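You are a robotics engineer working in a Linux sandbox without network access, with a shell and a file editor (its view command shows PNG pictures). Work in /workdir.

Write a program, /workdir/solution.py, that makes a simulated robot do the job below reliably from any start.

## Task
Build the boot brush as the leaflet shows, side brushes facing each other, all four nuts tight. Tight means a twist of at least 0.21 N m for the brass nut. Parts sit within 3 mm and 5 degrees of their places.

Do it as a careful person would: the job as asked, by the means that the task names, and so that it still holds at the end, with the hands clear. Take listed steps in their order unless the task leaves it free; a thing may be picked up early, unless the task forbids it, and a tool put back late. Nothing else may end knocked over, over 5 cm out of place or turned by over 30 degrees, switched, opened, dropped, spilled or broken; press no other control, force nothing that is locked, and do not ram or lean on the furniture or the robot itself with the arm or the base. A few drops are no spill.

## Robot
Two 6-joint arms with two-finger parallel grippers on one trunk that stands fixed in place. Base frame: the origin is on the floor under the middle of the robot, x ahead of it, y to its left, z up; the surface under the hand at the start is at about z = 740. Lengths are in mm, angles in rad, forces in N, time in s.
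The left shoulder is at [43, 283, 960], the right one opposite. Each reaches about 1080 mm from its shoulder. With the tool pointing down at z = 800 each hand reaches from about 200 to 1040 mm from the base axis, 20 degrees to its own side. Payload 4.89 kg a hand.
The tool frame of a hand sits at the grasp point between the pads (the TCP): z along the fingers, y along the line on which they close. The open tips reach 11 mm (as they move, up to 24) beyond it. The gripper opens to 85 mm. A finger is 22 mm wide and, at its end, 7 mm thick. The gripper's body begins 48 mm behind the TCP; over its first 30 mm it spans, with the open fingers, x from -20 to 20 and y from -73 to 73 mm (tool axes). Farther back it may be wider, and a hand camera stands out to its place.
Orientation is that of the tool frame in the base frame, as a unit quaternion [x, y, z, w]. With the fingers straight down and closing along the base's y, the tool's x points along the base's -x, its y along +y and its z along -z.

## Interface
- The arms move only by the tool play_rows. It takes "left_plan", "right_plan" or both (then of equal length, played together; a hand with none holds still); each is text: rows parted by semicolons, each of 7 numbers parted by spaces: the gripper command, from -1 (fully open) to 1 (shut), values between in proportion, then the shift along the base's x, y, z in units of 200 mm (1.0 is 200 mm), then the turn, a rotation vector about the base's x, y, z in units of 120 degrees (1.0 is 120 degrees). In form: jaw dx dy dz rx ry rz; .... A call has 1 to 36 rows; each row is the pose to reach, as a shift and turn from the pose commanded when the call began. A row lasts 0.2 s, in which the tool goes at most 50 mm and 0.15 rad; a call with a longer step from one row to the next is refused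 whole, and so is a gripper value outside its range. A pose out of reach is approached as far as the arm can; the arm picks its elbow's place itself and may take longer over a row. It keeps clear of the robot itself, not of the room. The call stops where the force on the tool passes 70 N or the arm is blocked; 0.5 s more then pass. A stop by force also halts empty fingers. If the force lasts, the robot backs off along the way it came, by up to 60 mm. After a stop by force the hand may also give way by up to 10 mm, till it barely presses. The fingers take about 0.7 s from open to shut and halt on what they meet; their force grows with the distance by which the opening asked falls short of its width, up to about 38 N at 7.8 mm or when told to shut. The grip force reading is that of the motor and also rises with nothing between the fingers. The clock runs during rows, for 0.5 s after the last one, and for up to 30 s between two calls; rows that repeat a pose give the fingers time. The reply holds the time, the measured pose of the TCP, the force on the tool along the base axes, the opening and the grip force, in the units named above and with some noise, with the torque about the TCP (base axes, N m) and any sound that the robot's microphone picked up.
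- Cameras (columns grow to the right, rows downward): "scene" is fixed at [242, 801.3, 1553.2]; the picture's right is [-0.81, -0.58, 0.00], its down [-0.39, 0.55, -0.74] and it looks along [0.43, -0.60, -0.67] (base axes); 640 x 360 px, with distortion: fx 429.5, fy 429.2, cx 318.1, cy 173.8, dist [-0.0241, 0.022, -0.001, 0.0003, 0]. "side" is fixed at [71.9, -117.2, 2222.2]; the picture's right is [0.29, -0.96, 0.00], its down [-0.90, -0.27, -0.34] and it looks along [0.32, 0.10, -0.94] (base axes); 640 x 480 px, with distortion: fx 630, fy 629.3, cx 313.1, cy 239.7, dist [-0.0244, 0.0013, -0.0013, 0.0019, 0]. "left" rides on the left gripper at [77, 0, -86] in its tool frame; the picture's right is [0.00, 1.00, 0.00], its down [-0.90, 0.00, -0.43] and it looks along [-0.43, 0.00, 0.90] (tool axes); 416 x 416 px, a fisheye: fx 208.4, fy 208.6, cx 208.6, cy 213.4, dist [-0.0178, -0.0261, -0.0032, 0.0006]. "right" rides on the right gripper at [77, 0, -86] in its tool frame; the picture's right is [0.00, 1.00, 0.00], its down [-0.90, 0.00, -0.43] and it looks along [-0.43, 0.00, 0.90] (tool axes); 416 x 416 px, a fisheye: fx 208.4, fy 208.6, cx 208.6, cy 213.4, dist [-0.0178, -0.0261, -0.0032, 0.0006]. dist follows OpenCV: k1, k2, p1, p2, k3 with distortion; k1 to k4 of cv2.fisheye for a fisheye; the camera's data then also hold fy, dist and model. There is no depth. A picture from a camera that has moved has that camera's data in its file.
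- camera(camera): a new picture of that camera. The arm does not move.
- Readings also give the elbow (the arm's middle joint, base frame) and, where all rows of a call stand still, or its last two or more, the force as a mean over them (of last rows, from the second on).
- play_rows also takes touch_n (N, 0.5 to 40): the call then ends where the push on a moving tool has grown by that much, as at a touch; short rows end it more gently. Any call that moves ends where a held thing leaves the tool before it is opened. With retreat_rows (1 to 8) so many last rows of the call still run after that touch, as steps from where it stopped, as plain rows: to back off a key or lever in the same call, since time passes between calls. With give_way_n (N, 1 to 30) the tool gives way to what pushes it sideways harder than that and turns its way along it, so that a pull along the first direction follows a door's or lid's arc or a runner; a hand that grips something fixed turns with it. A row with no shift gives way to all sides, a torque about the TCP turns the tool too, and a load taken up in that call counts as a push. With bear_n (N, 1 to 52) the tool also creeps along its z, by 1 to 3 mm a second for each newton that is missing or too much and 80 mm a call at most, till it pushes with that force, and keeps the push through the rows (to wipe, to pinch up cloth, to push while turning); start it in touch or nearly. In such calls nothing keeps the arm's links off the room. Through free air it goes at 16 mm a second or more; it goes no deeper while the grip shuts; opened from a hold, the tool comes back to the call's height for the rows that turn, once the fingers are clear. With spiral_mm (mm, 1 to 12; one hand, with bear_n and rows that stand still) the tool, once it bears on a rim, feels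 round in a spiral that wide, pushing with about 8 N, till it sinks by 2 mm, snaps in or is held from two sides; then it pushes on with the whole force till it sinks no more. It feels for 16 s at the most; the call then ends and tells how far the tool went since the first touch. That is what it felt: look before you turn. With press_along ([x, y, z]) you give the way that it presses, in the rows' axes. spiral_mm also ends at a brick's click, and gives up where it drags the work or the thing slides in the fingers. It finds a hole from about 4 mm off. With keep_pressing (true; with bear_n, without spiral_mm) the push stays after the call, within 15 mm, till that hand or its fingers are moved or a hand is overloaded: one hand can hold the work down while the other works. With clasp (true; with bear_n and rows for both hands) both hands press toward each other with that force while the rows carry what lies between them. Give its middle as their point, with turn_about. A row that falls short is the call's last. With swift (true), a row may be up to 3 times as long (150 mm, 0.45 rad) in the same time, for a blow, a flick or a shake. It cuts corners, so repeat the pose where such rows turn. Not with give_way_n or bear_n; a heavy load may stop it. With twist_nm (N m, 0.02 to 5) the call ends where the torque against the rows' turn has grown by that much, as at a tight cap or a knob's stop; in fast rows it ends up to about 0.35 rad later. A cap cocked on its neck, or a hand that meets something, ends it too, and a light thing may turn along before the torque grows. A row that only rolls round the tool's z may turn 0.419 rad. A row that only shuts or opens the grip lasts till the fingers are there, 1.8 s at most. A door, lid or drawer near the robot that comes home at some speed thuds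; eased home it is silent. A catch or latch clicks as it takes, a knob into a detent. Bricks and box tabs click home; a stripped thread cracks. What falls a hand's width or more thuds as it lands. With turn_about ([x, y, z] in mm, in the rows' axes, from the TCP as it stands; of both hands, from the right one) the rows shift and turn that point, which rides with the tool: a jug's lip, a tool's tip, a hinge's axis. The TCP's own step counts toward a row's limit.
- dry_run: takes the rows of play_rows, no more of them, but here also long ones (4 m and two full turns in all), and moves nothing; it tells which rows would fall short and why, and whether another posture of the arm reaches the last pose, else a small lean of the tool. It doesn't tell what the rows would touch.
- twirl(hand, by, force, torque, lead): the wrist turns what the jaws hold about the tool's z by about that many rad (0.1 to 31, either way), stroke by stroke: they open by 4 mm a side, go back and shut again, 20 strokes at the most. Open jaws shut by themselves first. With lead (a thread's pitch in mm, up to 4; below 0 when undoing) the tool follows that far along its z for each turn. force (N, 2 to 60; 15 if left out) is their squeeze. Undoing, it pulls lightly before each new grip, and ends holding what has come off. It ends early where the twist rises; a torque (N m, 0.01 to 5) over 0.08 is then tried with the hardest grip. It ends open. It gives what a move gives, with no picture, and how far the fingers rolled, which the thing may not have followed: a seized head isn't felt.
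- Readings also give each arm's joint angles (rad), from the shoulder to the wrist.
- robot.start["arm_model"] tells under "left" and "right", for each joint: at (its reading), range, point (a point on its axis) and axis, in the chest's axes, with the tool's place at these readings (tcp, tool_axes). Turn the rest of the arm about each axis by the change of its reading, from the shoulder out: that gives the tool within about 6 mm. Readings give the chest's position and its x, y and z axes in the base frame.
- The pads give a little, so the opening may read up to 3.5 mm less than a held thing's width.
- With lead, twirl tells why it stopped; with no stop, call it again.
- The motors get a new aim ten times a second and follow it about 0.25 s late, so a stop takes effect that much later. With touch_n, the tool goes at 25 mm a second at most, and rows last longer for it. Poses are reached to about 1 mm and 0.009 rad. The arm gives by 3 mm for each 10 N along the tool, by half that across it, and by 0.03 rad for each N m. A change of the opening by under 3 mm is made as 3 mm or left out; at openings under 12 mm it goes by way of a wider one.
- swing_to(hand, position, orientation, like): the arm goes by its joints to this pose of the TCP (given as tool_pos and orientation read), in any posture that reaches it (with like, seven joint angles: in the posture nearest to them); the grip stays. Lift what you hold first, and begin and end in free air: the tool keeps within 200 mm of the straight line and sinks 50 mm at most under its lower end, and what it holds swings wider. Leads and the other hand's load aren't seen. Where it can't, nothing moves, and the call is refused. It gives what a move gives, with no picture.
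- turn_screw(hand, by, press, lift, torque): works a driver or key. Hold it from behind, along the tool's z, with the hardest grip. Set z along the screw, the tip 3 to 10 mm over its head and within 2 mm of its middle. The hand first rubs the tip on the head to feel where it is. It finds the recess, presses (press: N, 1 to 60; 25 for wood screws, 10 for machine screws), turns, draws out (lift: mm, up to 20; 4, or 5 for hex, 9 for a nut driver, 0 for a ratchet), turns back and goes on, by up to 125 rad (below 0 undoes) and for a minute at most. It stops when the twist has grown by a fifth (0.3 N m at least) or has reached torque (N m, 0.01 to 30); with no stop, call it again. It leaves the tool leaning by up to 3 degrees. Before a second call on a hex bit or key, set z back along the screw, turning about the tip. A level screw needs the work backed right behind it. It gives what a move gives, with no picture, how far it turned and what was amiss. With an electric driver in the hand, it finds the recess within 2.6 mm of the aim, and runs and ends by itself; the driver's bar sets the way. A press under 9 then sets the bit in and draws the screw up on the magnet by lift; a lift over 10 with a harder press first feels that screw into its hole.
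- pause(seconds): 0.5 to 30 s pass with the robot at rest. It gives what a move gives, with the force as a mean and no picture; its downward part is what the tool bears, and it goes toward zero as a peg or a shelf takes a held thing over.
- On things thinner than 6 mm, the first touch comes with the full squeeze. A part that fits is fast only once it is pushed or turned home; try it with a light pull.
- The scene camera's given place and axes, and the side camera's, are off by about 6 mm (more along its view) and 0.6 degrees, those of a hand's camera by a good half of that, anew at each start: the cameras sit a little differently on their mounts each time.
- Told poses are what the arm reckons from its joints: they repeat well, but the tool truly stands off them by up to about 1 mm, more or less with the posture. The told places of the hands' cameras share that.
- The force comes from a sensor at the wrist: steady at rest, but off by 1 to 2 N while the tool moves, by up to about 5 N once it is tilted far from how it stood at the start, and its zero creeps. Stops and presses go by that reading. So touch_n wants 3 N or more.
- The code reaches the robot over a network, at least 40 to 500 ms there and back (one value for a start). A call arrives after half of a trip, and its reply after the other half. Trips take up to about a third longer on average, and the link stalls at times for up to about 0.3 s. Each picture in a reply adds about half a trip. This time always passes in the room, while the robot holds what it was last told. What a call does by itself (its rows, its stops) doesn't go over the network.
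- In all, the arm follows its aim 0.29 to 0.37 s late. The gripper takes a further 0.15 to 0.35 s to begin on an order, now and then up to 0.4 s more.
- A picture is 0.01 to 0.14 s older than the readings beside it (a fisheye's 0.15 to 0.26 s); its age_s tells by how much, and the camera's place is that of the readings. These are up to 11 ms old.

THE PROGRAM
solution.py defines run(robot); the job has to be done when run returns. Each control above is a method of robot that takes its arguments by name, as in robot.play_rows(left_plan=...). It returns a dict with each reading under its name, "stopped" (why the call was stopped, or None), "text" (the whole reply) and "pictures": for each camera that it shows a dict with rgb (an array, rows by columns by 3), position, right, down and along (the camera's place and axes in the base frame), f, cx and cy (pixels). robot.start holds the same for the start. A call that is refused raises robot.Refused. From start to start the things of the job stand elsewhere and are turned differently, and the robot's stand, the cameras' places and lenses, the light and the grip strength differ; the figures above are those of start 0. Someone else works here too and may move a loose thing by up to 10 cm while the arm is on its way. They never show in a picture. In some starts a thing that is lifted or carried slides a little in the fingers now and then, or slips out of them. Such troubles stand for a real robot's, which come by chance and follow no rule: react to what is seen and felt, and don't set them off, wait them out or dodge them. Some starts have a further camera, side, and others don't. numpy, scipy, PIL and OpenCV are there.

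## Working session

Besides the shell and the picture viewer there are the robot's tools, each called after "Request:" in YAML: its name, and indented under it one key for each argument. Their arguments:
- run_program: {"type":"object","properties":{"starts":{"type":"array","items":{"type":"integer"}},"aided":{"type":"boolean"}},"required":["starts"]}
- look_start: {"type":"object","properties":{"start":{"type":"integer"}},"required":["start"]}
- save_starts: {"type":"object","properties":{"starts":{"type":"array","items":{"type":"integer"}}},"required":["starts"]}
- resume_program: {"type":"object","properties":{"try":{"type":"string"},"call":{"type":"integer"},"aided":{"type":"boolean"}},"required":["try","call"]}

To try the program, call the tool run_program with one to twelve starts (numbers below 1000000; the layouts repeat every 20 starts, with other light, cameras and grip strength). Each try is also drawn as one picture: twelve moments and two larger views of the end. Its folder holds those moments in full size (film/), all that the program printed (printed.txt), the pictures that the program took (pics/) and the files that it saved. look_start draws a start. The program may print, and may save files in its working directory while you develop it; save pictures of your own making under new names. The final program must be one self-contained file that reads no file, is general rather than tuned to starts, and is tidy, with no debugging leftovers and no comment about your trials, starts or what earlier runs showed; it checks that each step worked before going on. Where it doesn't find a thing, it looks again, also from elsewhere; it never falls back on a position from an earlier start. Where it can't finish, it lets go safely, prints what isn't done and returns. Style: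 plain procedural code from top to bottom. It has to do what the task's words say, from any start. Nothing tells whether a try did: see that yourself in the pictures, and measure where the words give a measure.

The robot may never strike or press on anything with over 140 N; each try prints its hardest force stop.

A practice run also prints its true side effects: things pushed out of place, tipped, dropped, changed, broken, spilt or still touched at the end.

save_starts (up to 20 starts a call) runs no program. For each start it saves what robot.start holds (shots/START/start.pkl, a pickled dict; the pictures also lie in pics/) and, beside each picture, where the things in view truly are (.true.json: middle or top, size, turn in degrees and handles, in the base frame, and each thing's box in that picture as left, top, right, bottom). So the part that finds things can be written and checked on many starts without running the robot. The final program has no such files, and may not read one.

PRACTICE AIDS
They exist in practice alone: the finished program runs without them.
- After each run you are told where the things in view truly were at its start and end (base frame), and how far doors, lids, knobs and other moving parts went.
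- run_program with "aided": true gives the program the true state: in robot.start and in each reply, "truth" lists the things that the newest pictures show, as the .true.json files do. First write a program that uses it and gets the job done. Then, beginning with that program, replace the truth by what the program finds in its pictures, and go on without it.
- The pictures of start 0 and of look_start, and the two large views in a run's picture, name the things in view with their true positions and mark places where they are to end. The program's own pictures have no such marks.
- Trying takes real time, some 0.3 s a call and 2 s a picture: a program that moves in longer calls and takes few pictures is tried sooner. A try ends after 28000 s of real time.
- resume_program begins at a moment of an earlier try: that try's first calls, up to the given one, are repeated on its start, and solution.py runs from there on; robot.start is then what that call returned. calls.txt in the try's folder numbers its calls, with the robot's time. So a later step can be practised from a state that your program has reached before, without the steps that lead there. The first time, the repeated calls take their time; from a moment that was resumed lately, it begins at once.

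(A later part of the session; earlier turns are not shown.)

Request:
run_program:
  starts: [68,69,70,71,72,73,74,75,76,77,78,87]
  aided: true

```text
start 68: the program ran to its end; ended at 1765 s after 693 calls; force stops 0; side effects: none; picture: runs/028_start68/film.png
truly, at the start (base frame, mm): boot brush base middle [682.0, 106.0, 817.0], turned 91.0 degrees; sole brush middle [499.0, 146.0, 760.0], turned -11.0 degrees; sole brush middle [639.0, 422.0, 760.0], turned -169.0 degrees; sole brush middle [747.0, 315.0, 760.0], turned -98.0 degrees; heel bar middle [792.0, 448.0, 757.0], turned -27.0 degrees; wooden cheek middle [765.0, -124.0, 792.0], turned 27.0 degrees; side brush middle [655.0, -97.0, 769.0], turned -165.0 degrees; top rail middle [794.0, -310.0, 744.0], turned -149.0 degrees; wooden cheek middle [709.0, 581.0, 792.0], turned -158.0 degrees; side brush middle [560.0, -187.0, 769.0], turned 2.0 degrees; top rail middle [489.0, 490.0, 744.0], turned 67.0 degrees; brass nut middle [668.0, -193.0, 747.0], turned 25.0 degrees; brass nut middle [475.0, -54.0, 747.0], turned 63.0 degrees; brass nut middle [476.0, -339.0, 747.0], turned 52.0 degrees; brass nut middle [538.0, -10.0, 747.0], turned 165.0 degrees
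truly, at the end (base frame, mm): boot brush base middle [682.0, 106.0, 817.0], turned 91.0 degrees; sole brush middle [616.0, 104.0, 784.0], turned -89.0 degrees; sole brush middle [668.0, 105.0, 784.0], turned 90.0 degrees; sole brush middle [720.0, 106.0, 784.0], turned 91.0 degrees; heel bar middle [765.0, 106.0, 781.0], turned 90.0 degrees; wooden cheek middle [669.0, 6.0, 816.0], turned -89.0 degrees; side brush middle [668.0, 28.0, 838.0], turned -89.0 degrees; top rail middle [670.0, 6.0, 873.0], turned -89.0 degrees; wooden cheek middle [667.0, 205.0, 816.0], turned 91.0 degrees; side brush middle [668.0, 184.0, 838.0], turned 91.0 degrees; top rail middle [668.0, 205.0, 873.0], turned 91.0 degrees; brass nut middle [724.0, 6.0, 884.0], turned 6.0 degrees; brass nut middle [722.0, 206.0, 884.0], turned 36.0 degrees; brass nut middle [614.0, 5.0, 884.0], turned 25.0 degrees; brass nut middle [612.0, 205.0, 884.0], turned 139.0 degrees

start 69: the program ran to its end; ended at 2158 s after 805 calls; force stops 0; side effects: none; picture: runs/028_start69/film.png
truly, at the start (base frame, mm): boot brush base middle [575.0, 30.0, 817.0], turned -90.0 degrees; sole brush middle [501.0, 403.0, 760.0], turned 179.0 degrees; sole brush middle [719.0, 522.0, 760.0], turned 14.0 degrees; sole brush middle [594.0, 263.0, 760.0], turned -74.0 degrees; heel bar middle [732.0, 251.0, 757.0], turned -121.0 degrees; wooden cheek middle [655.0, -250.0, 792.0], turned 83.0 degrees; side brush middle [651.0, -178.0, 769.0], turned 85.0 degrees; top rail middle [464.0, -213.0, 744.0], turned -145.0 degrees; wooden cheek middle [663.0, 393.0, 792.0], turned 104.0 degrees; side brush middle [515.0, -411.0, 769.0], turned 158.0 degrees; top rail middle [452.0, 237.0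, 744.0], turned 140.0 degrees; brass nut middle [722.0, 2.0, 747.0], turned 143.0 degrees; brass nut middle [739.0, -111.0, 747.0], turned 33.0 degrees; brass nut middle [592.0, -313.0, 747.0], turned -112.0 degrees; brass nut middle [390.0, -7.0, 747.0], turned 41.0 degrees; boot brush leaflet middle [899.0, -59.0, 873.0], turned -97.0 degrees
truly, at the end (base frame, mm): boot brush base middle [575.0, 30.0, 817.0], turned -90.0 degrees; sole brush middle [537.0, 29.0, 784.0], turned 90.0 degrees; sole brush middle [589.0, 30.0, 784.0], turned -90.0 degrees; sole brush middle [641.0, 29.0, 784.0], turned -90.0 degrees; heel bar middle [492.0, 30.0, 781.0], turned 90.0 degrees; wooden cheek middle [589.0, -70.0, 816.0], turned -90.0 degrees; side brush middle [590.0, 108.0, 838.0], turned 90.0 degrees; top rail middle [589.0, 130.0, 873.0], turned -89.0 degrees; wooden cheek middle [589.0, 129.0, 816.0], turned 90.0 degrees; side brush middle [589.0, -49.0, 838.0], turned -90.0 degrees; top rail middle [589.0, -70.0, 873.0], turned 90.0 degrees; brass nut middle [644.0, 130.0, 884.0], turned 117.0 degrees; brass nut middle [534.0, -70.0, 884.0], turned 8.0 degrees; brass nut middle [644.0, -70.0, 884.0], turned -137.0 degrees; brass nut middle [534.0, 130.0, 884.0], turned 15.0 degrees

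start 70: the program ran to its end; ended at 2033 s after 820 calls; force stops 0; side effects: none; picture: runs/028_start70/film.png
truly, at the start (base frame, mm): boot brush base middle [524.0, -25.0, 817.0], turned -90.0 degrees; sole brush middle [340.0, 159.0, 760.0], turned 77.0 degrees; sole brush middle [353.0, 25.0, 760.0], turned -129.0 degrees; sole brush middle [660.0, 182.0, 760.0], turned -103.0 degrees; heel bar middle [696.0, 308.0, 757.0], turned -134.0 degrees; wooden cheek middle [688.0, -143.0, 792.0], turned 3.0 degrees; side brush middle [589.0, -270.0, 769.0], turned 33.0 degrees; top rail middle [538.0, -440.0, 744.0], turned 129.0 degrees; wooden cheek middle [493.0, 260.0, 792.0], turned -124.0 degrees; side brush middle [662.0, -402.0, 769.0], turned -74.0 degrees; top rail middle [400.0, 440.0, 744.0], turned 14.0 degrees; brass nut middle [333.0, -179.0, 747.0], turned 36.0 degrees; brass nut middle [430.0, -392.0, 747.0], turned 167.0 degrees; brass nut middle [463.0, -286.0, 747.0], turned 6.0 degrees; brass nut middle [744.0, -278.0, 747.0], turned 80.0 degrees; boot brush leaflet middle [843.0, 3.0, 873.0], turned -91.0 degrees
truly, at the end (base frame, mm): boot brush base middle [524.0, -25.0, 817.0], turned -90.0 degrees; sole brush middle [486.0, -25.0, 784.0], turned 91.0 degrees; sole brush middle [538.0, -25.0, 784.0], turned -89.0 degrees; sole brush middle [590.0, -24.0, 784.0], turned -89.0 degrees; heel bar middle [442.0, -25.0, 781.0], turned 90.0 degrees; wooden cheek middle [539.0, -125.0, 816.0], turned -90.0 degrees; side brush middle [538.0, 54.0, 838.0], turned 90.0 degrees; top rail middle [539.0, -124.0, 873.0], turned 90.0 degrees; wooden cheek middle [538.0, 75.0, 816.0], turned 90.0 degrees; side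 brush middle [539.0, -103.0, 838.0], turned -90.0 degrees; top rail middle [537.0, 76.0, 873.0], turned -90.0 degrees; brass nut middle [593.0, 76.0, 884.0], turned 16.0 degrees; brass nut middle [484.0, -125.0, 884.0], turned 143.0 degrees; brass nut middle [594.0, -124.0, 884.0], turned -16.0 degrees; brass nut middle [483.0, 75.0, 884.0], turned 62.0 degrees

start 71: the program ran to its end; ended at 2262 s after 803 calls; force stops 0; side effects: none; picture: runs/028_start71/film.png
truly, at the start (base frame, mm): boot brush base middle [567.0, 63.0, 817.0], turned -4.0 degrees; sole brush middle [474.0, 413.0, 760.0], turned -70.0 degrees; sole brush middle [441.0, 233.0, 760.0], turned -161.0 degrees; sole brush middle [635.0, 241.0, 760.0], turned 17.0 degrees; heel bar middle [590.0, 459.0, 757.0], turned -22.0 degrees; wooden cheek middle [550.0, -209.0, 792.0], turned 48.0 degrees; side brush middle [442.0, -327.0, 769.0], turned 108.0 degrees; top rail middle [709.0, -361.0, 744.0], turned -118.0 degrees; wooden cheek middle [743.0, 410.0, 792.0], turned -38.0 degrees; side brush middle [670.0, -147.0, 769.0], turned -125.0 degrees; top rail middle [494.0, 553.0, 744.0], turned -100.0 degrees; brass nut middle [347.0, 102.0, 747.0], turned -150.0 degrees; brass nut middle [408.0, -146.0, 747.0], turned -53.0 degrees; brass nut middle [364.0, 38.0, 747.0], turned 40.0 degrees; brass nut middle [517.0, -80.0, 747.0], turned -164.0 degrees; boot brush leaflet middle [837.0, 14.0, 873.0], turned -91.0 degrees
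truly, at the end (base frame, mm): boot brush base middle [567.0, 63.0, 817.0], turned -4.0 degrees; sole brush middle [564.0, 25.0, 784.0], turned -4.0 degrees; sole brush middle [571.0, 129.0, 784.0], turned 176.0 degrees; sole brush middle [568.0, 76.0, 784.0], turned -4.0 degrees; heel bar middle [561.0, -20.0, 781.0], turned -3.0 degrees; wooden cheek middle [468.0, 83.0, 816.0], turned 176.0 degrees; side brush middle [646.0, 72.0, 838.0], turned -3.0 degrees; top rail middle [468.0, 84.0, 873.0], turned -4.0 degrees; wooden cheek middle [668.0, 70.0, 816.0], turned -3.0 degrees; side brush middle [489.0, 82.0, 838.0], turned 176.0 degrees; top rail middle [668.0, 70.0, 873.0], turned -4.0 degrees; brass nut middle [464.0, 28.0, 884.0], turned -178.0 degrees; brass nut middle [664.0, 15.0, 884.0], turned -76.0 degrees; brass nut middle [471.0, 138.0, 884.0], turned 15.0 degrees; brass nut middle [671.0, 125.0, 884.0], turned -101.0 degrees

start 72: the program ran to its end; ended at 1791 s after 728 calls; force stops 0; side effects: none; picture: runs/028_start72/film.png
truly, at the start (base frame, mm): boot brush base middle [503.0, 27.0, 817.0], turned -83.0 degrees; sole brush middle [502.0, 223.0, 760.0], turned -151.0 degrees; sole brush middle [409.0, 418.0, 760.0], turned -177.0 degrees; sole brush middle [368.0, 306.0, 760.0], turned 128.0 degrees; heel bar middle [673.0, 158.0, 757.0], turned 93.0 degrees; wooden cheek middle [630.0, -500.0, 792.0], turned -99.0 degrees; side brush middle [547.0, -191.0, 769.0], turned 73.0 degrees; top rail middle [651.0, -407.0, 744.0], turned -78.0 degrees; wooden cheek middle [582.0, 338.0, 792.0], turned 113.0 degrees; side brush middle [592.0, -313.0, 769.0], turned -90.0 degrees; top rail middle [599.0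, 473.0, 744.0], turned -144.0 degrees; brass nut middle [444.0, -305.0, 747.0], turned 127.0 degrees; brass nut middle [359.0, -208.0, 747.0], turned -95.0 degrees; brass nut middle [768.0, -307.0, 747.0], turned -83.0 degrees; brass nut middle [441.0, -160.0, 747.0], turned -166.0 degrees; boot brush leaflet middle [860.0, -42.0, 873.0], turned -86.0 degrees
truly, at the end (base frame, mm): boot brush base middle [503.0, 27.0, 817.0], turned -83.0 degrees; sole brush middle [466.0, 22.0, 784.0], turned 97.0 degrees; sole brush middle [517.0, 28.0, 784.0], turned 97.0 degrees; sole brush middle [569.0, 35.0, 784.0], turned 97.0 degrees; heel bar middle [421.0, 17.0, 781.0], turned 97.0 degrees; wooden cheek middle [528.0, -71.0, 816.0], turned -83.0 degrees; side brush middle [508.0, 106.0, 838.0], turned 97.0 degrees; top rail middle [529.0, -70.0, 873.0], turned -83.0 degrees; wooden cheek middle [505.0, 127.0, 816.0], turned 97.0 degrees; side brush middle [525.0, -50.0, 838.0], turned -83.0 degrees; top rail middle [506.0, 128.0, 873.0], turned -83.0 degrees; brass nut middle [474.0, -77.0, 884.0], turned 113.0 degrees; brass nut middle [451.0, 121.0, 884.0], turned -117.0 degrees; brass nut middle [583.0, -64.0, 884.0], turned -102.0 degrees; brass nut middle [560.0, 134.0, 884.0], turned 172.0 degrees

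start 73: the program ran to its end; ended at 4334 s after 1982 calls; force stops 0; side effects: none; picture: runs/028_start73/film.png
truly, at the start (base frame, mm): boot brush base middle [671.0, -66.0, 817.0], turned -92.0 degrees; sole brush middle [733.0, 197.0, 760.0], turned -79.0 degrees; sole brush middle [552.0, 252.0, 760.0], turned -133.0 degrees; sole brush middle [497.0, 58.0, 760.0], turned 45.0 degrees; heel bar middle [605.0, 146.0, 757.0], turned 12.0 degrees; wooden cheek middle [626.0, -372.0, 792.0], turned 154.0 degrees; side brush middle [771.0, -271.0, 769.0], turned 38.0 degrees; top rail middle [790.0, -375.0, 744.0], turned -73.0 degrees; wooden cheek middle [895.0, 209.0, 792.0], turned -109.0 degrees; side brush middle [560.0, -248.0, 769.0], turned 61.0 degrees; top rail middle [859.0, 346.0, 744.0], turned -87.0 degrees; brass nut middle [831.0, -46.0, 747.0], turned 115.0 degrees; brass nut middle [510.0, -99.0, 747.0], turned 180.0 degrees; brass nut middle [781.0, -545.0, 747.0], turned -28.0 degrees; brass nut middle [849.0, -192.0, 747.0], turned -94.0 degrees
truly, at the end (base frame, mm): boot brush base middle [671.0, -67.0, 817.0], turned -92.0 degrees; sole brush middle [737.0, -69.0, 784.0], turned -92.0 degrees; sole brush middle [633.0, -65.0, 784.0], turned 89.0 degrees; sole brush middle [685.0, -67.0, 784.0], turned 88.0 degrees; heel bar middle [588.0, -64.0, 781.0], turned -92.0 degrees; wooden cheek middle [681.0, -167.0, 816.0], turned -92.0 degrees; side brush middle [685.0, -291.0, 769.0], turned 32.0 degrees; top rail middle [790.0, -375.0, 744.0], turned -73.0 degrees; wooden cheek middle [688.0, 32.0, 816.0], turned 88.0 degrees; side brush middle [682.0, -145.0, 838.0], turned -92.0 degrees; top rail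 middle [859.0, 346.0, 744.0], turned -87.0 degrees; brass nut middle [831.0, -46.0, 747.0], turned 115.0 degrees; brass nut middle [510.0, -99.0, 747.0], turned 180.0 degrees; brass nut middle [781.0, -545.0, 747.0], turned -28.0 degrees; brass nut middle [849.0, -192.0, 747.0], turned -94.0 degrees

start 74: the program ran to its end; ended at 2711 s after 1377 calls; force stops 0; side effects: none; picture: runs/028_start74/film.png
truly, at the start (base frame, mm): boot brush base middle [656.0, 63.0, 817.0], turned -100.0 degrees; sole brush middle [541.0, 281.0, 760.0], turned -125.0 degrees; sole brush middle [540.0, 520.0, 760.0], turned 28.0 degrees; sole brush middle [715.0, 311.0, 760.0], turned -43.0 degrees; heel bar middle [841.0, 133.0, 757.0], turned 119.0 degrees; wooden cheek middle [726.0, -273.0, 792.0], turned 73.0 degrees; side brush middle [835.0, 0.0, 769.0], turned 101.0 degrees; top rail middle [732.0, -122.0, 744.0], turned -91.0 degrees; wooden cheek middle [700.0, 434.0, 792.0], turned 92.0 degrees; side brush middle [724.0, -361.0, 769.0], turned 174.0 degrees; top rail middle [710.0, 485.0, 744.0], turned -90.0 degrees; brass nut middle [491.0, 24.0, 747.0], turned 27.0 degrees; brass nut middle [583.0, -291.0, 747.0], turned -151.0 degrees; brass nut middle [737.0, -201.0, 747.0], turned 83.0 degrees; brass nut middle [549.0, -125.0, 747.0], turned -161.0 degrees
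truly, at the end (base frame, mm): boot brush base middle [657.0, 63.0, 817.0], turned -100.0 degrees; sole brush middle [619.0, 69.0, 784.0], turned 80.0 degrees; sole brush middle [670.0, 60.0, 784.0], turned -100.0 degrees; sole brush middle [721.0, 51.0, 784.0], turned 80.0 degrees; heel bar middle [575.0, 77.0, 781.0], turned 80.0 degrees; wooden cheek middle [653.0, -39.0, 816.0], turned -100.0 degrees; side brush middle [798.0, 91.0, 776.0], turned 152.0 degrees; top rail middle [732.0, -122.0, 744.0], turned -91.0 degrees; wooden cheek middle [689.0, 158.0, 816.0], turned 80.0 degrees; side brush middle [657.0, -18.0, 838.0], turned -100.0 degrees; top rail middle [710.0, 485.0, 744.0], turned -90.0 degrees; brass nut middle [491.0, 24.0, 747.0], turned 27.0 degrees; brass nut middle [583.0, -291.0, 747.0], turned -151.0 degrees; brass nut middle [737.0, -201.0, 747.0], turned 83.0 degrees; brass nut middle [549.0, -125.0, 747.0], turned -161.0 degrees

start 75: the program ran to its end; ended at 2259 s after 836 calls; force stops 0; side effects: none; picture: runs/028_start75/film.png
truly, at the start (base frame, mm): boot brush base middle [689.0, 55.0, 817.0], turned -177.0 degrees; sole brush middle [456.0, 332.0, 760.0], turned 80.0 degrees; sole brush middle [596.0, 243.0, 760.0], turned 82.0 degrees; sole brush middle [692.0, 247.0, 760.0], turned -83.0 degrees; heel bar middle [477.0, 184.0, 757.0], turned 76.0 degrees; wooden cheek middle [814.0, -285.0, 792.0], turned -137.0 degrees; side brush middle [568.0, -161.0, 769.0], turned 45.0 degrees; top rail middle [543.0, -379.0, 744.0], turned 53.0 degrees; wooden cheek middle [624.0, 402.0, 792.0], turned 94.0 degrees; side brush middle [712.0, -120.0, 769.0], turned 179.0 degrees; top rail middle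 [649.0, 536.0, 744.0], turned -129.0 degrees; brass nut middle [498.0, 73.0, 747.0], turned 86.0 degrees; brass nut middle [521.0, -76.0, 747.0], turned 89.0 degrees; brass nut middle [515.0, -1.0, 747.0], turned 89.0 degrees; brass nut middle [691.0, -207.0, 747.0], turned -19.0 degrees
truly, at the end (base frame, mm): boot brush base middle [688.0, 55.0, 817.0], turned -177.0 degrees; sole brush middle [689.0, 42.0, 784.0], turned 3.0 degrees; sole brush middle [691.0, -11.0, 784.0], turned 3.0 degrees; sole brush middle [687.0, 93.0, 784.0], turned 3.0 degrees; heel bar middle [683.0, 138.0, 781.0], turned 3.0 degrees; wooden cheek middle [788.0, 46.0, 816.0], turned 3.0 degrees; side brush middle [610.0, 37.0, 838.0], turned -177.0 degrees; top rail middle [589.0, 37.0, 873.0], turned -177.0 degrees; wooden cheek middle [588.0, 36.0, 816.0], turned -177.0 degrees; side brush middle [767.0, 45.0, 838.0], turned 3.0 degrees; top rail middle [789.0, 46.0, 873.0], turned -177.0 degrees; brass nut middle [586.0, 91.0, 884.0], turned 66.0 degrees; brass nut middle [786.0, 101.0, 884.0], turned 72.0 degrees; brass nut middle [791.0, -9.0, 884.0], turned 72.0 degrees; brass nut middle [592.0, -19.0, 884.0], turned -34.0 degrees

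start 76: the program ran to its end; ended at 1989 s after 716 calls; force stops 0; side effects: none; picture: runs/028_start76/film.png
truly, at the start (base frame, mm): boot brush base middle [659.0, 10.0, 817.0], turned -175.0 degrees; sole brush middle [477.0, 188.0, 760.0], turned 9.0 degrees; sole brush middle [609.0, 215.0, 760.0], turned -88.0 degrees; sole brush middle [738.0, 217.0, 760.0], turned -83.0 degrees; heel bar middle [855.0, 315.0, 757.0], turned 107.0 degrees; wooden cheek middle [665.0, -185.0, 792.0], turned 84.0 degrees; side brush middle [515.0, -216.0, 769.0], turned -102.0 degrees; top rail middle [537.0, -332.0, 744.0], turned -41.0 degrees; wooden cheek middle [569.0, 364.0, 792.0], turned -95.0 degrees; side brush middle [758.0, -416.0, 769.0], turned -169.0 degrees; top rail middle [572.0, 547.0, 744.0], turned -1.0 degrees; brass nut middle [462.0, 121.0, 747.0], turned -76.0 degrees; brass nut middle [506.0, -149.0, 747.0], turned -86.0 degrees; brass nut middle [673.0, -303.0, 747.0], turned -16.0 degrees; brass nut middle [470.0, 39.0, 747.0], turned -178.0 degrees; boot brush leaflet middle [939.0, -12.0, 873.0], turned -96.0 degrees
truly, at the end (base frame, mm): boot brush base middle [659.0, 11.0, 817.0], turned -175.0 degrees; sole brush middle [660.0, -2.0, 784.0], turned 5.0 degrees; sole brush middle [664.0, -54.0, 784.0], turned 5.0 degrees; sole brush middle [656.0, 49.0, 784.0], turned 4.0 degrees; heel bar middle [652.0, 94.0, 781.0], turned -175.0 degrees; wooden cheek middle [760.0, 6.0, 816.0], turned 4.0 degrees; side brush middle [739.0, 4.0, 838.0], turned 4.0 degrees; top rail middle [760.0, 6.0, 873.0], turned 4.0 degrees; wooden cheek middle [560.0, -10.0, 816.0], turned -175.0 degrees; side brush middle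 [582.0, -8.0, 838.0], turned -175.0 degrees; top rail middle [561.0, -11.0, 873.0], turned -175.0 degrees; brass nut middle [764.0, -50.0, 884.0], turned -95.0 degrees; brass nut middle [556.0, 44.0, 884.0], turned -104.0 degrees; brass nut middle [565.0, -66.0, 884.0], turned -32.0 degrees; brass nut middle [755.0, 60.0, 884.0], turned 172.0 degrees

start 77: the program ran to its end; ended at 2762 s after 1260 calls; force stops 0; side effects: none; picture: runs/028_start77/film.png
truly, at the start (base frame, mm): boot brush base middle [528.0, -51.0, 817.0], turned -90.0 degrees; sole brush middle [373.0, -181.0, 760.0], turned -102.0 degrees; sole brush middle [432.0, 158.0, 760.0], turned -88.0 degrees; sole brush middle [489.0, 482.0, 760.0], turned -173.0 degrees; heel bar middle [704.0, 270.0, 757.0], turned -89.0 degrees; wooden cheek middle [571.0, -376.0, 792.0], turned -102.0 degrees; side brush middle [699.0, -323.0, 769.0], turned 173.0 degrees; top rail middle [460.0, -480.0, 744.0], turned -100.0 degrees; wooden cheek middle [549.0, 205.0, 792.0], turned 5.0 degrees; side brush middle [686.0, -138.0, 769.0], turned -80.0 degrees; top rail middle [437.0, 294.0, 744.0], turned -77.0 degrees; brass nut middle [342.0, -273.0, 747.0], turned 85.0 degrees; brass nut middle [558.0, -224.0, 747.0], turned -124.0 degrees; brass nut middle [619.0, -281.0, 747.0], turned -37.0 degrees; brass nut middle [696.0, 17.0, 747.0], turned 124.0 degrees; boot brush leaflet middle [845.0, -5.0, 873.0], turned -91.0 degrees
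truly, at the end (base frame, mm): boot brush base middle [527.0, -51.0, 817.0], turned -90.0 degrees; sole brush middle [489.0, -51.0, 784.0], turned -90.0 degrees; sole brush middle [592.0, -50.0, 784.0], turned -90.0 degrees; sole brush middle [541.0, -51.0, 784.0], turned 90.0 degrees; heel bar middle [444.0, -50.0, 781.0], turned -90.0 degrees; wooden cheek middle [540.0, -151.0, 816.0], turned -90.0 degrees; side brush middle [540.0, -130.0, 838.0], turned -90.0 degrees; top rail middle [541.0, -151.0, 873.0], turned -90.0 degrees; wooden cheek middle [542.0, 49.0, 816.0], turned 90.0 degrees; side brush middle [542.0, 28.0, 838.0], turned 90.0 degrees; top rail middle [541.0, 49.0, 873.0], turned -90.0 degrees; brass nut middle [486.0, 49.0, 884.0], turned 153.0 degrees; brass nut middle [486.0, -151.0, 884.0], turned 128.0 degrees; brass nut middle [596.0, -151.0, 884.0], turned -54.0 degrees; brass nut middle [596.0, 49.0, 884.0], turned 168.0 degrees

start 78: the program ran to its end; ended at 2611 s after 1098 calls; force stops 0; side effects: none; picture: runs/028_start78/film.png
truly, at the start (base frame, mm): boot brush base middle [550.0, 0.0, 817.0], turned 87.0 degrees; sole brush middle [351.0, 245.0, 760.0], turned 86.0 degrees; sole brush middle [547.0, 251.0, 760.0], turned -56.0 degrees; sole brush middle [656.0, 219.0, 760.0], turned 93.0 degrees; heel bar middle [719.0, 391.0, 757.0], turned 1.0 degrees; wooden cheek middle [718.0, -269.0, 792.0], turned -137.0 degrees; side brush middle [580.0, -250.0, 769.0], turned 50.0 degrees; top rail middle [595.0, -439.0, 744.0], turned 131.0 degrees; wooden cheek middle [566.0, 349.0, 792.0], turned 93.0 degrees; side brush middle [414.0, -230.0, 769.0], turned -38.0 degrees; top rail middle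 [593.0, 537.0, 744.0], turned -57.0 degrees; brass nut middle [388.0, -350.0, 747.0], turned -55.0 degrees; brass nut middle [464.0, -341.0, 747.0], turned -55.0 degrees; brass nut middle [378.0, -71.0, 747.0], turned -48.0 degrees; brass nut middle [372.0, 58.0, 747.0], turned 12.0 degrees; boot brush leaflet middle [793.0, 75.0, 873.0], turned -91.0 degrees
truly, at the end (base frame, mm): boot brush base middle [550.0, 0.0, 817.0], turned 87.0 degrees; sole brush middle [536.0, 0.0, 784.0], turned 87.0 degrees; sole brush middle [485.0, 3.0, 784.0], turned -93.0 degrees; sole brush middle [588.0, -2.0, 784.0], turned 87.0 degrees; heel bar middle [633.0, -4.0, 781.0], turned -93.0 degrees; wooden cheek middle [531.0, -99.0, 816.0], turned -93.0 degrees; side brush middle [540.0, 78.0, 838.0], turned 87.0 degrees; top rail middle [532.0, -99.0, 873.0], turned 87.0 degrees; wooden cheek middle [541.0, 100.0, 816.0], turned 87.0 degrees; side brush middle [532.0, -78.0, 838.0], turned -93.0 degrees; top rail middle [541.0, 100.0, 873.0], turned -92.0 degrees; brass nut middle [596.0, 98.0, 884.0], turned -84.0 degrees; brass nut middle [586.0, -102.0, 884.0], turned -77.0 degrees; brass nut middle [476.0, -97.0, 884.0], turned -75.0 degrees; brass nut middle [486.0, 103.0, 884.0], turned -16.0 degrees

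start 87: the program ran to its end; ended at 2028 s after 778 calls; force stops 0; side effects: none; picture: runs/028_start87/film.png
truly, at the start (base frame, mm): boot brush base middle [525.0, -70.0, 817.0], turned -90.0 degrees; sole brush middle [683.0, 305.0, 760.0], turned 76.0 degrees; sole brush middle [494.0, 127.0, 760.0], turned -131.0 degrees; sole brush middle [604.0, 146.0, 760.0], turned -67.0 degrees; heel bar middle [732.0, 186.0, 757.0], turned 11.0 degrees; wooden cheek middle [610.0, -371.0, 792.0], turned 84.0 degrees; side brush middle [676.0, -287.0, 769.0], turned -67.0 degrees; top rail middle [662.0, -519.0, 744.0], turned -164.0 degrees; wooden cheek middle [359.0, 117.0, 792.0], turned -163.0 degrees; side brush middle [499.0, -560.0, 769.0], turned 119.0 degrees; top rail middle [558.0, 415.0, 744.0], turned -53.0 degrees; brass nut middle [444.0, -234.0, 747.0], turned -67.0 degrees; brass nut middle [360.0, -348.0, 747.0], turned 173.0 degrees; brass nut middle [662.0, -86.0, 747.0], turned 114.0 degrees; brass nut middle [482.0, -398.0, 747.0], turned 93.0 degrees; boot brush leaflet middle [872.0, -112.0, 873.0], turned -92.0 degrees
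truly, at the end (base frame, mm): boot brush base middle [524.0, -70.0, 817.0], turned -90.0 degrees; sole brush middle [590.0, -71.0, 784.0], turned -90.0 degrees; sole brush middle [538.0, -70.0, 784.0], turned -91.0 degrees; sole brush middle [487.0, -71.0, 784.0], turned -90.0 degrees; heel bar middle [441.0, -70.0, 781.0], turned -90.0 degrees; wooden cheek middle [538.0, 29.0, 816.0], turned 90.0 degrees; side brush middle [539.0, 8.0, 838.0], turned 90.0 degrees; top rail middle [539.0, -171.0, 873.0], turned -90.0 degrees; wooden cheek middle [538.0, -170.0, 816.0], turned -90.0 degrees; side brush middle [538.0, -148.0, 838.0], turned -90.0 degrees; top rail middle [538.0, 29.0, 873.0], turned -90.0 degrees; brass nut middle [484.0, 30.0, 884.0], turned -3.0 degrees; brass nut middle [593.0, -170.0, 884.0], turned 149.0 degrees; brass nut middle [594.0, 30.0, 884.0], turned 90.0 degrees; brass nut middle [483.0, -170.0, 884.0], turned 67.0 degrees
```

```bash
cd /workdir; ls runs | tail -30; for s in 73 74; do echo "== $s"; grep -h "Looking\|STOP\|LIE\|SET DOWN\|PICK\|Not done\|Traceback" runs/028_start$s/printed.txt | cut -c1-260 | tail -60; done
```

```text
026_start50
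026_start51
026_start52
026_start53
026_start54
026_start55
027_start56
027_start57
027_start58
027_start59
027_start60
027_start61
027_start62
027_start63
027_start64
027_start65
027_start66
027_start67
028_start68
028_start69
028_start70
028_start71
028_start72
028_start73
028_start74
028_start75
028_start76
028_start77
028_start78
028_start87
== 73
[1718] LIE side brush propped
[1788] LIE side brush propped
[1788] PICK right side brush propped [ 874. -224.] grip [ 0.  1. 22.] w 72.0 tilt 51 merit 0.3
Looking again: the fingers did not close on the side brush.
[1879] LIE side brush propped
[1944] LIE side brush propped
[2013] LIE side brush propped
[2013] PICK right side brush propped [ 869. -217.] grip [ 0.  2. 24.] w 72.0 tilt 49 merit -0.2
Looking again: the fingers did not close on the side brush.
[2103] LIE side brush propped
[2168] LIE side brush propped
[2237] LIE side brush propped
[2237] PICK right side brush propped [ 867. -217.] grip [-0. -0. 27.] w 72.0 tilt 50 merit -0.1
Looking again: the fingers did not close on the side brush.
[2328] LIE side brush propped
[2393] LIE side brush propped
[2463] LIE side brush propped
[2463] PICK right side brush propped [ 871. -220.] grip [ 0.  6. 18.] w 72.0 tilt 44 merit -1.2
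Looking again: the fingers did not close on the side brush.
[2556] LIE side brush propped
[2622] LIE side brush propped
[2692] LIE side brush propped
[2692] PICK right side brush propped [ 871. -219.] grip [ 0.  4. 21.] w 72.0 tilt 46 merit -0.5
Looking again: the fingers did not close on the side brush.
[2784] LIE side brush propped
[2850] LIE side brush propped
[2919] LIE side brush propped
[2919] PICK right side brush propped [ 867. -206.] grip [-0.  4. 20.] w 72.0 tilt 48 merit -0.0
Looking again: the fingers did not close on the side brush.
[3016] LIE side brush propped
[3080] LIE side brush propped
[3148] LIE side brush propped
[3148] PICK right side brush propped [ 867. -214.] grip [ 0.  6. 25.] w 72.0 tilt 40 merit 1.4
Looking again: the fingers did not close on the side brush.
[3240] LIE side brush propped
[3307] LIE side brush propped
[3377] LIE side brush propped
[3377] PICK right side brush propped [ 868. -220.] grip [-0. -0. 27.] w 72.0 tilt 53 merit -0.1
Looking again: the fingers did not close on the side brush.
[3469] LIE side brush propped
[3535] LIE side brush propped
[3605] LIE side brush propped
[3605] PICK right side brush propped [ 871. -218.] grip [ 0.  6. 18.] w 72.0 tilt 49 merit -1.2
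Looking again: the fingers did not close on the side brush.
[3698] LIE side brush propped
[3765] LIE side brush propped
[3835] LIE side brush propped
[3835] PICK right side brush propped [ 872. -212.] grip [ 0.  1. 22.] w 72.0 tilt 47 merit 0.3
Looking again: the fingers did not close on the side brush.
[3930] LIE side brush propped
[3995] LIE side brush propped
[4064] LIE side brush propped
[4064] PICK right side brush propped [ 868. -213.] grip [ 0.  2. 24.] w 72.0 tilt 51 merit -0.2
Looking again: the fingers did not close on the side brush.
[4161] LIE side brush propped
[4226] LIE side brush propped
[4296] LIE side brush propped
[4296] PICK right side brush propped [ 867. -213.] grip [ 0.  2. 24.] w 72.0 tilt 49 merit -0.2
Looking again: the fingers did not close on the side brush.
Not done: 1 x side brush not fitted; 2 x top rail not fitted; 4 x nut not fitted
== 74
[ 647] SET DOWN sole brush on the other end [690. 317.]
[ 670] LIE sole brush propped
[ 670] PICK left sole brush propped [686. 311.] grip [-49.   0.  25.] w 34.6 tilt 46 merit -2.3
[ 715] SET DOWN sole brush upright [555. 600.]
[ 744] LIE sole brush upright
[ 744] PICK left sole brush upright [542. 281.] grip [ 8.  0. 28.] w 36 tilt 0 merit 0.0
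[ 818] PICK left sole brush upright [560. 597.] grip [-8.  0. 28.] w 36 tilt 0 merit 0.0
[ 884] PICK left heel bar upright [841. 133.] grip [ 0.  0. 32.] w 16 tilt 0 merit 0.0
[ 951] PICK left cheek upright [700. 435.] grip [ 0. -8. 99.] w 15 tilt 0 merit 0.0
[1023] PICK right cheek upright [ 727. -274.] grip [ 0. -8. 99.] w 15 tilt 0 merit 0.0
[1118] PICK right side brush upright [ 709. -361.] grip [ 0.  0. 61.] w 72 tilt 0 merit 0.0
[1196] PICK left side brush upright [832.  15.] grip [ 0.  0. 61.] w 72 tilt 0 merit 0.0
[1223]   STOP call 641 [-0.1, -0.4, 0.1] [-0.7, 2.4, -0.1] stopped in row 9 (left hand): the held thing left the tool; the commanded pose is now the measured one [832.4, 15.5, 979.8] [369.6, -499.7, 1054.8]
Looking again: the side brush slipped out of the left hand.
[1304] LIE side brush propped
[1304] PICK left side brush propped [771.  75.] grip [ 4. 28. 30.] w 51.0 tilt 18 merit 4.3
Looking again: the fingers did not close on the side brush.
[1404] LIE side brush propped
[1404] PICK left side brush propped [811. 117.] grip [-4. 28. 30.] w 51.0 tilt 17 merit 4.2
Looking again: the fingers did not close on the side brush.
[1499] LIE side brush propped
[1499] PICK left side brush propped [810. 118.] grip [-4. 28. 30.] w 51.0 tilt 18 merit 4.2
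Looking again: the fingers did not close on the side brush.
[1599] LIE side brush propped
[1599] PICK left side brush propped [811. 119.] grip [-7. 28. 30.] w 51.0 tilt 17 merit 4.2
Looking again: the fingers did not close on the side brush.
[1701] LIE side brush propped
[1701] PICK left side brush propped [810. 119.] grip [-7. 28. 30.] w 51.0 tilt 19 merit 4.2
Looking again: the fingers did not close on the side brush.
[1798] LIE side brush propped
[1798] PICK left side brush propped [773.  74.] grip [11. 28. 30.] w 51.0 tilt 18 merit 3.9
Looking again: the fingers did not close on the side brush.
[1896] LIE side brush propped
[1896] PICK left side brush propped [774.  74.] grip [ 7. 28. 30.] w 51.0 tilt 18 merit 4.2
Looking again: the fingers did not close on the side brush.
[1993] LIE side brush propped
[1993] PICK left side brush propped [809. 121.] grip [-0. 28. 30.] w 51.0 tilt 18 merit 4.4
Looking again: the fingers did not close on the side brush.
[2090] LIE side brush propped
[2090] PICK left side brush propped [807. 122.] grip [-7. 28. 30.] w 51.0 tilt 18 merit 4.2
Looking again: the fingers did not close on the side brush.
[2188] LIE side brush propped
[2188] PICK left side brush propped [774.  73.] grip [ 7. 28. 30.] w 51.0 tilt 18 merit 4.2
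Looking again: the fingers did not close on the side brush.
[2286] LIE side brush propped
[2286] PICK left side brush propped [775.  73.] grip [11. 28. 30.] w 51.0 tilt 19 merit 3.9
Looking again: the fingers did not close on the side brush.
[2386] LIE side brush propped
[2386] PICK left side brush propped [808. 122.] grip [-7. 32. 30.] w 51.0 tilt 2 merit 2.5
Looking again: the fingers did not close on the side brush.
[2484] LIE side brush propped
[2484] PICK left side brush propped [807. 122.] grip [-14.  32.  30.] w 51.0 tilt 2 merit 2.2
Looking again: the fingers did not close on the side brush.
[2582] LIE side brush propped
[2582] PICK left side brush propped [808. 121.] grip [-14.  32.  30.] w 51.0 tilt 2 merit 2.2
Looking again: the fingers did not close on the side brush.
[2680] LIE side brush propped
[2680] PICK left side brush propped [808. 120.] grip [-2. 30. 29.] w 51.0 tilt 2 merit 2.7
Looking again: the fingers did not close on the side brush.
Not done: 1 x side brush not fitted; 2 x top rail not fitted; 4 x nut not fitted
```

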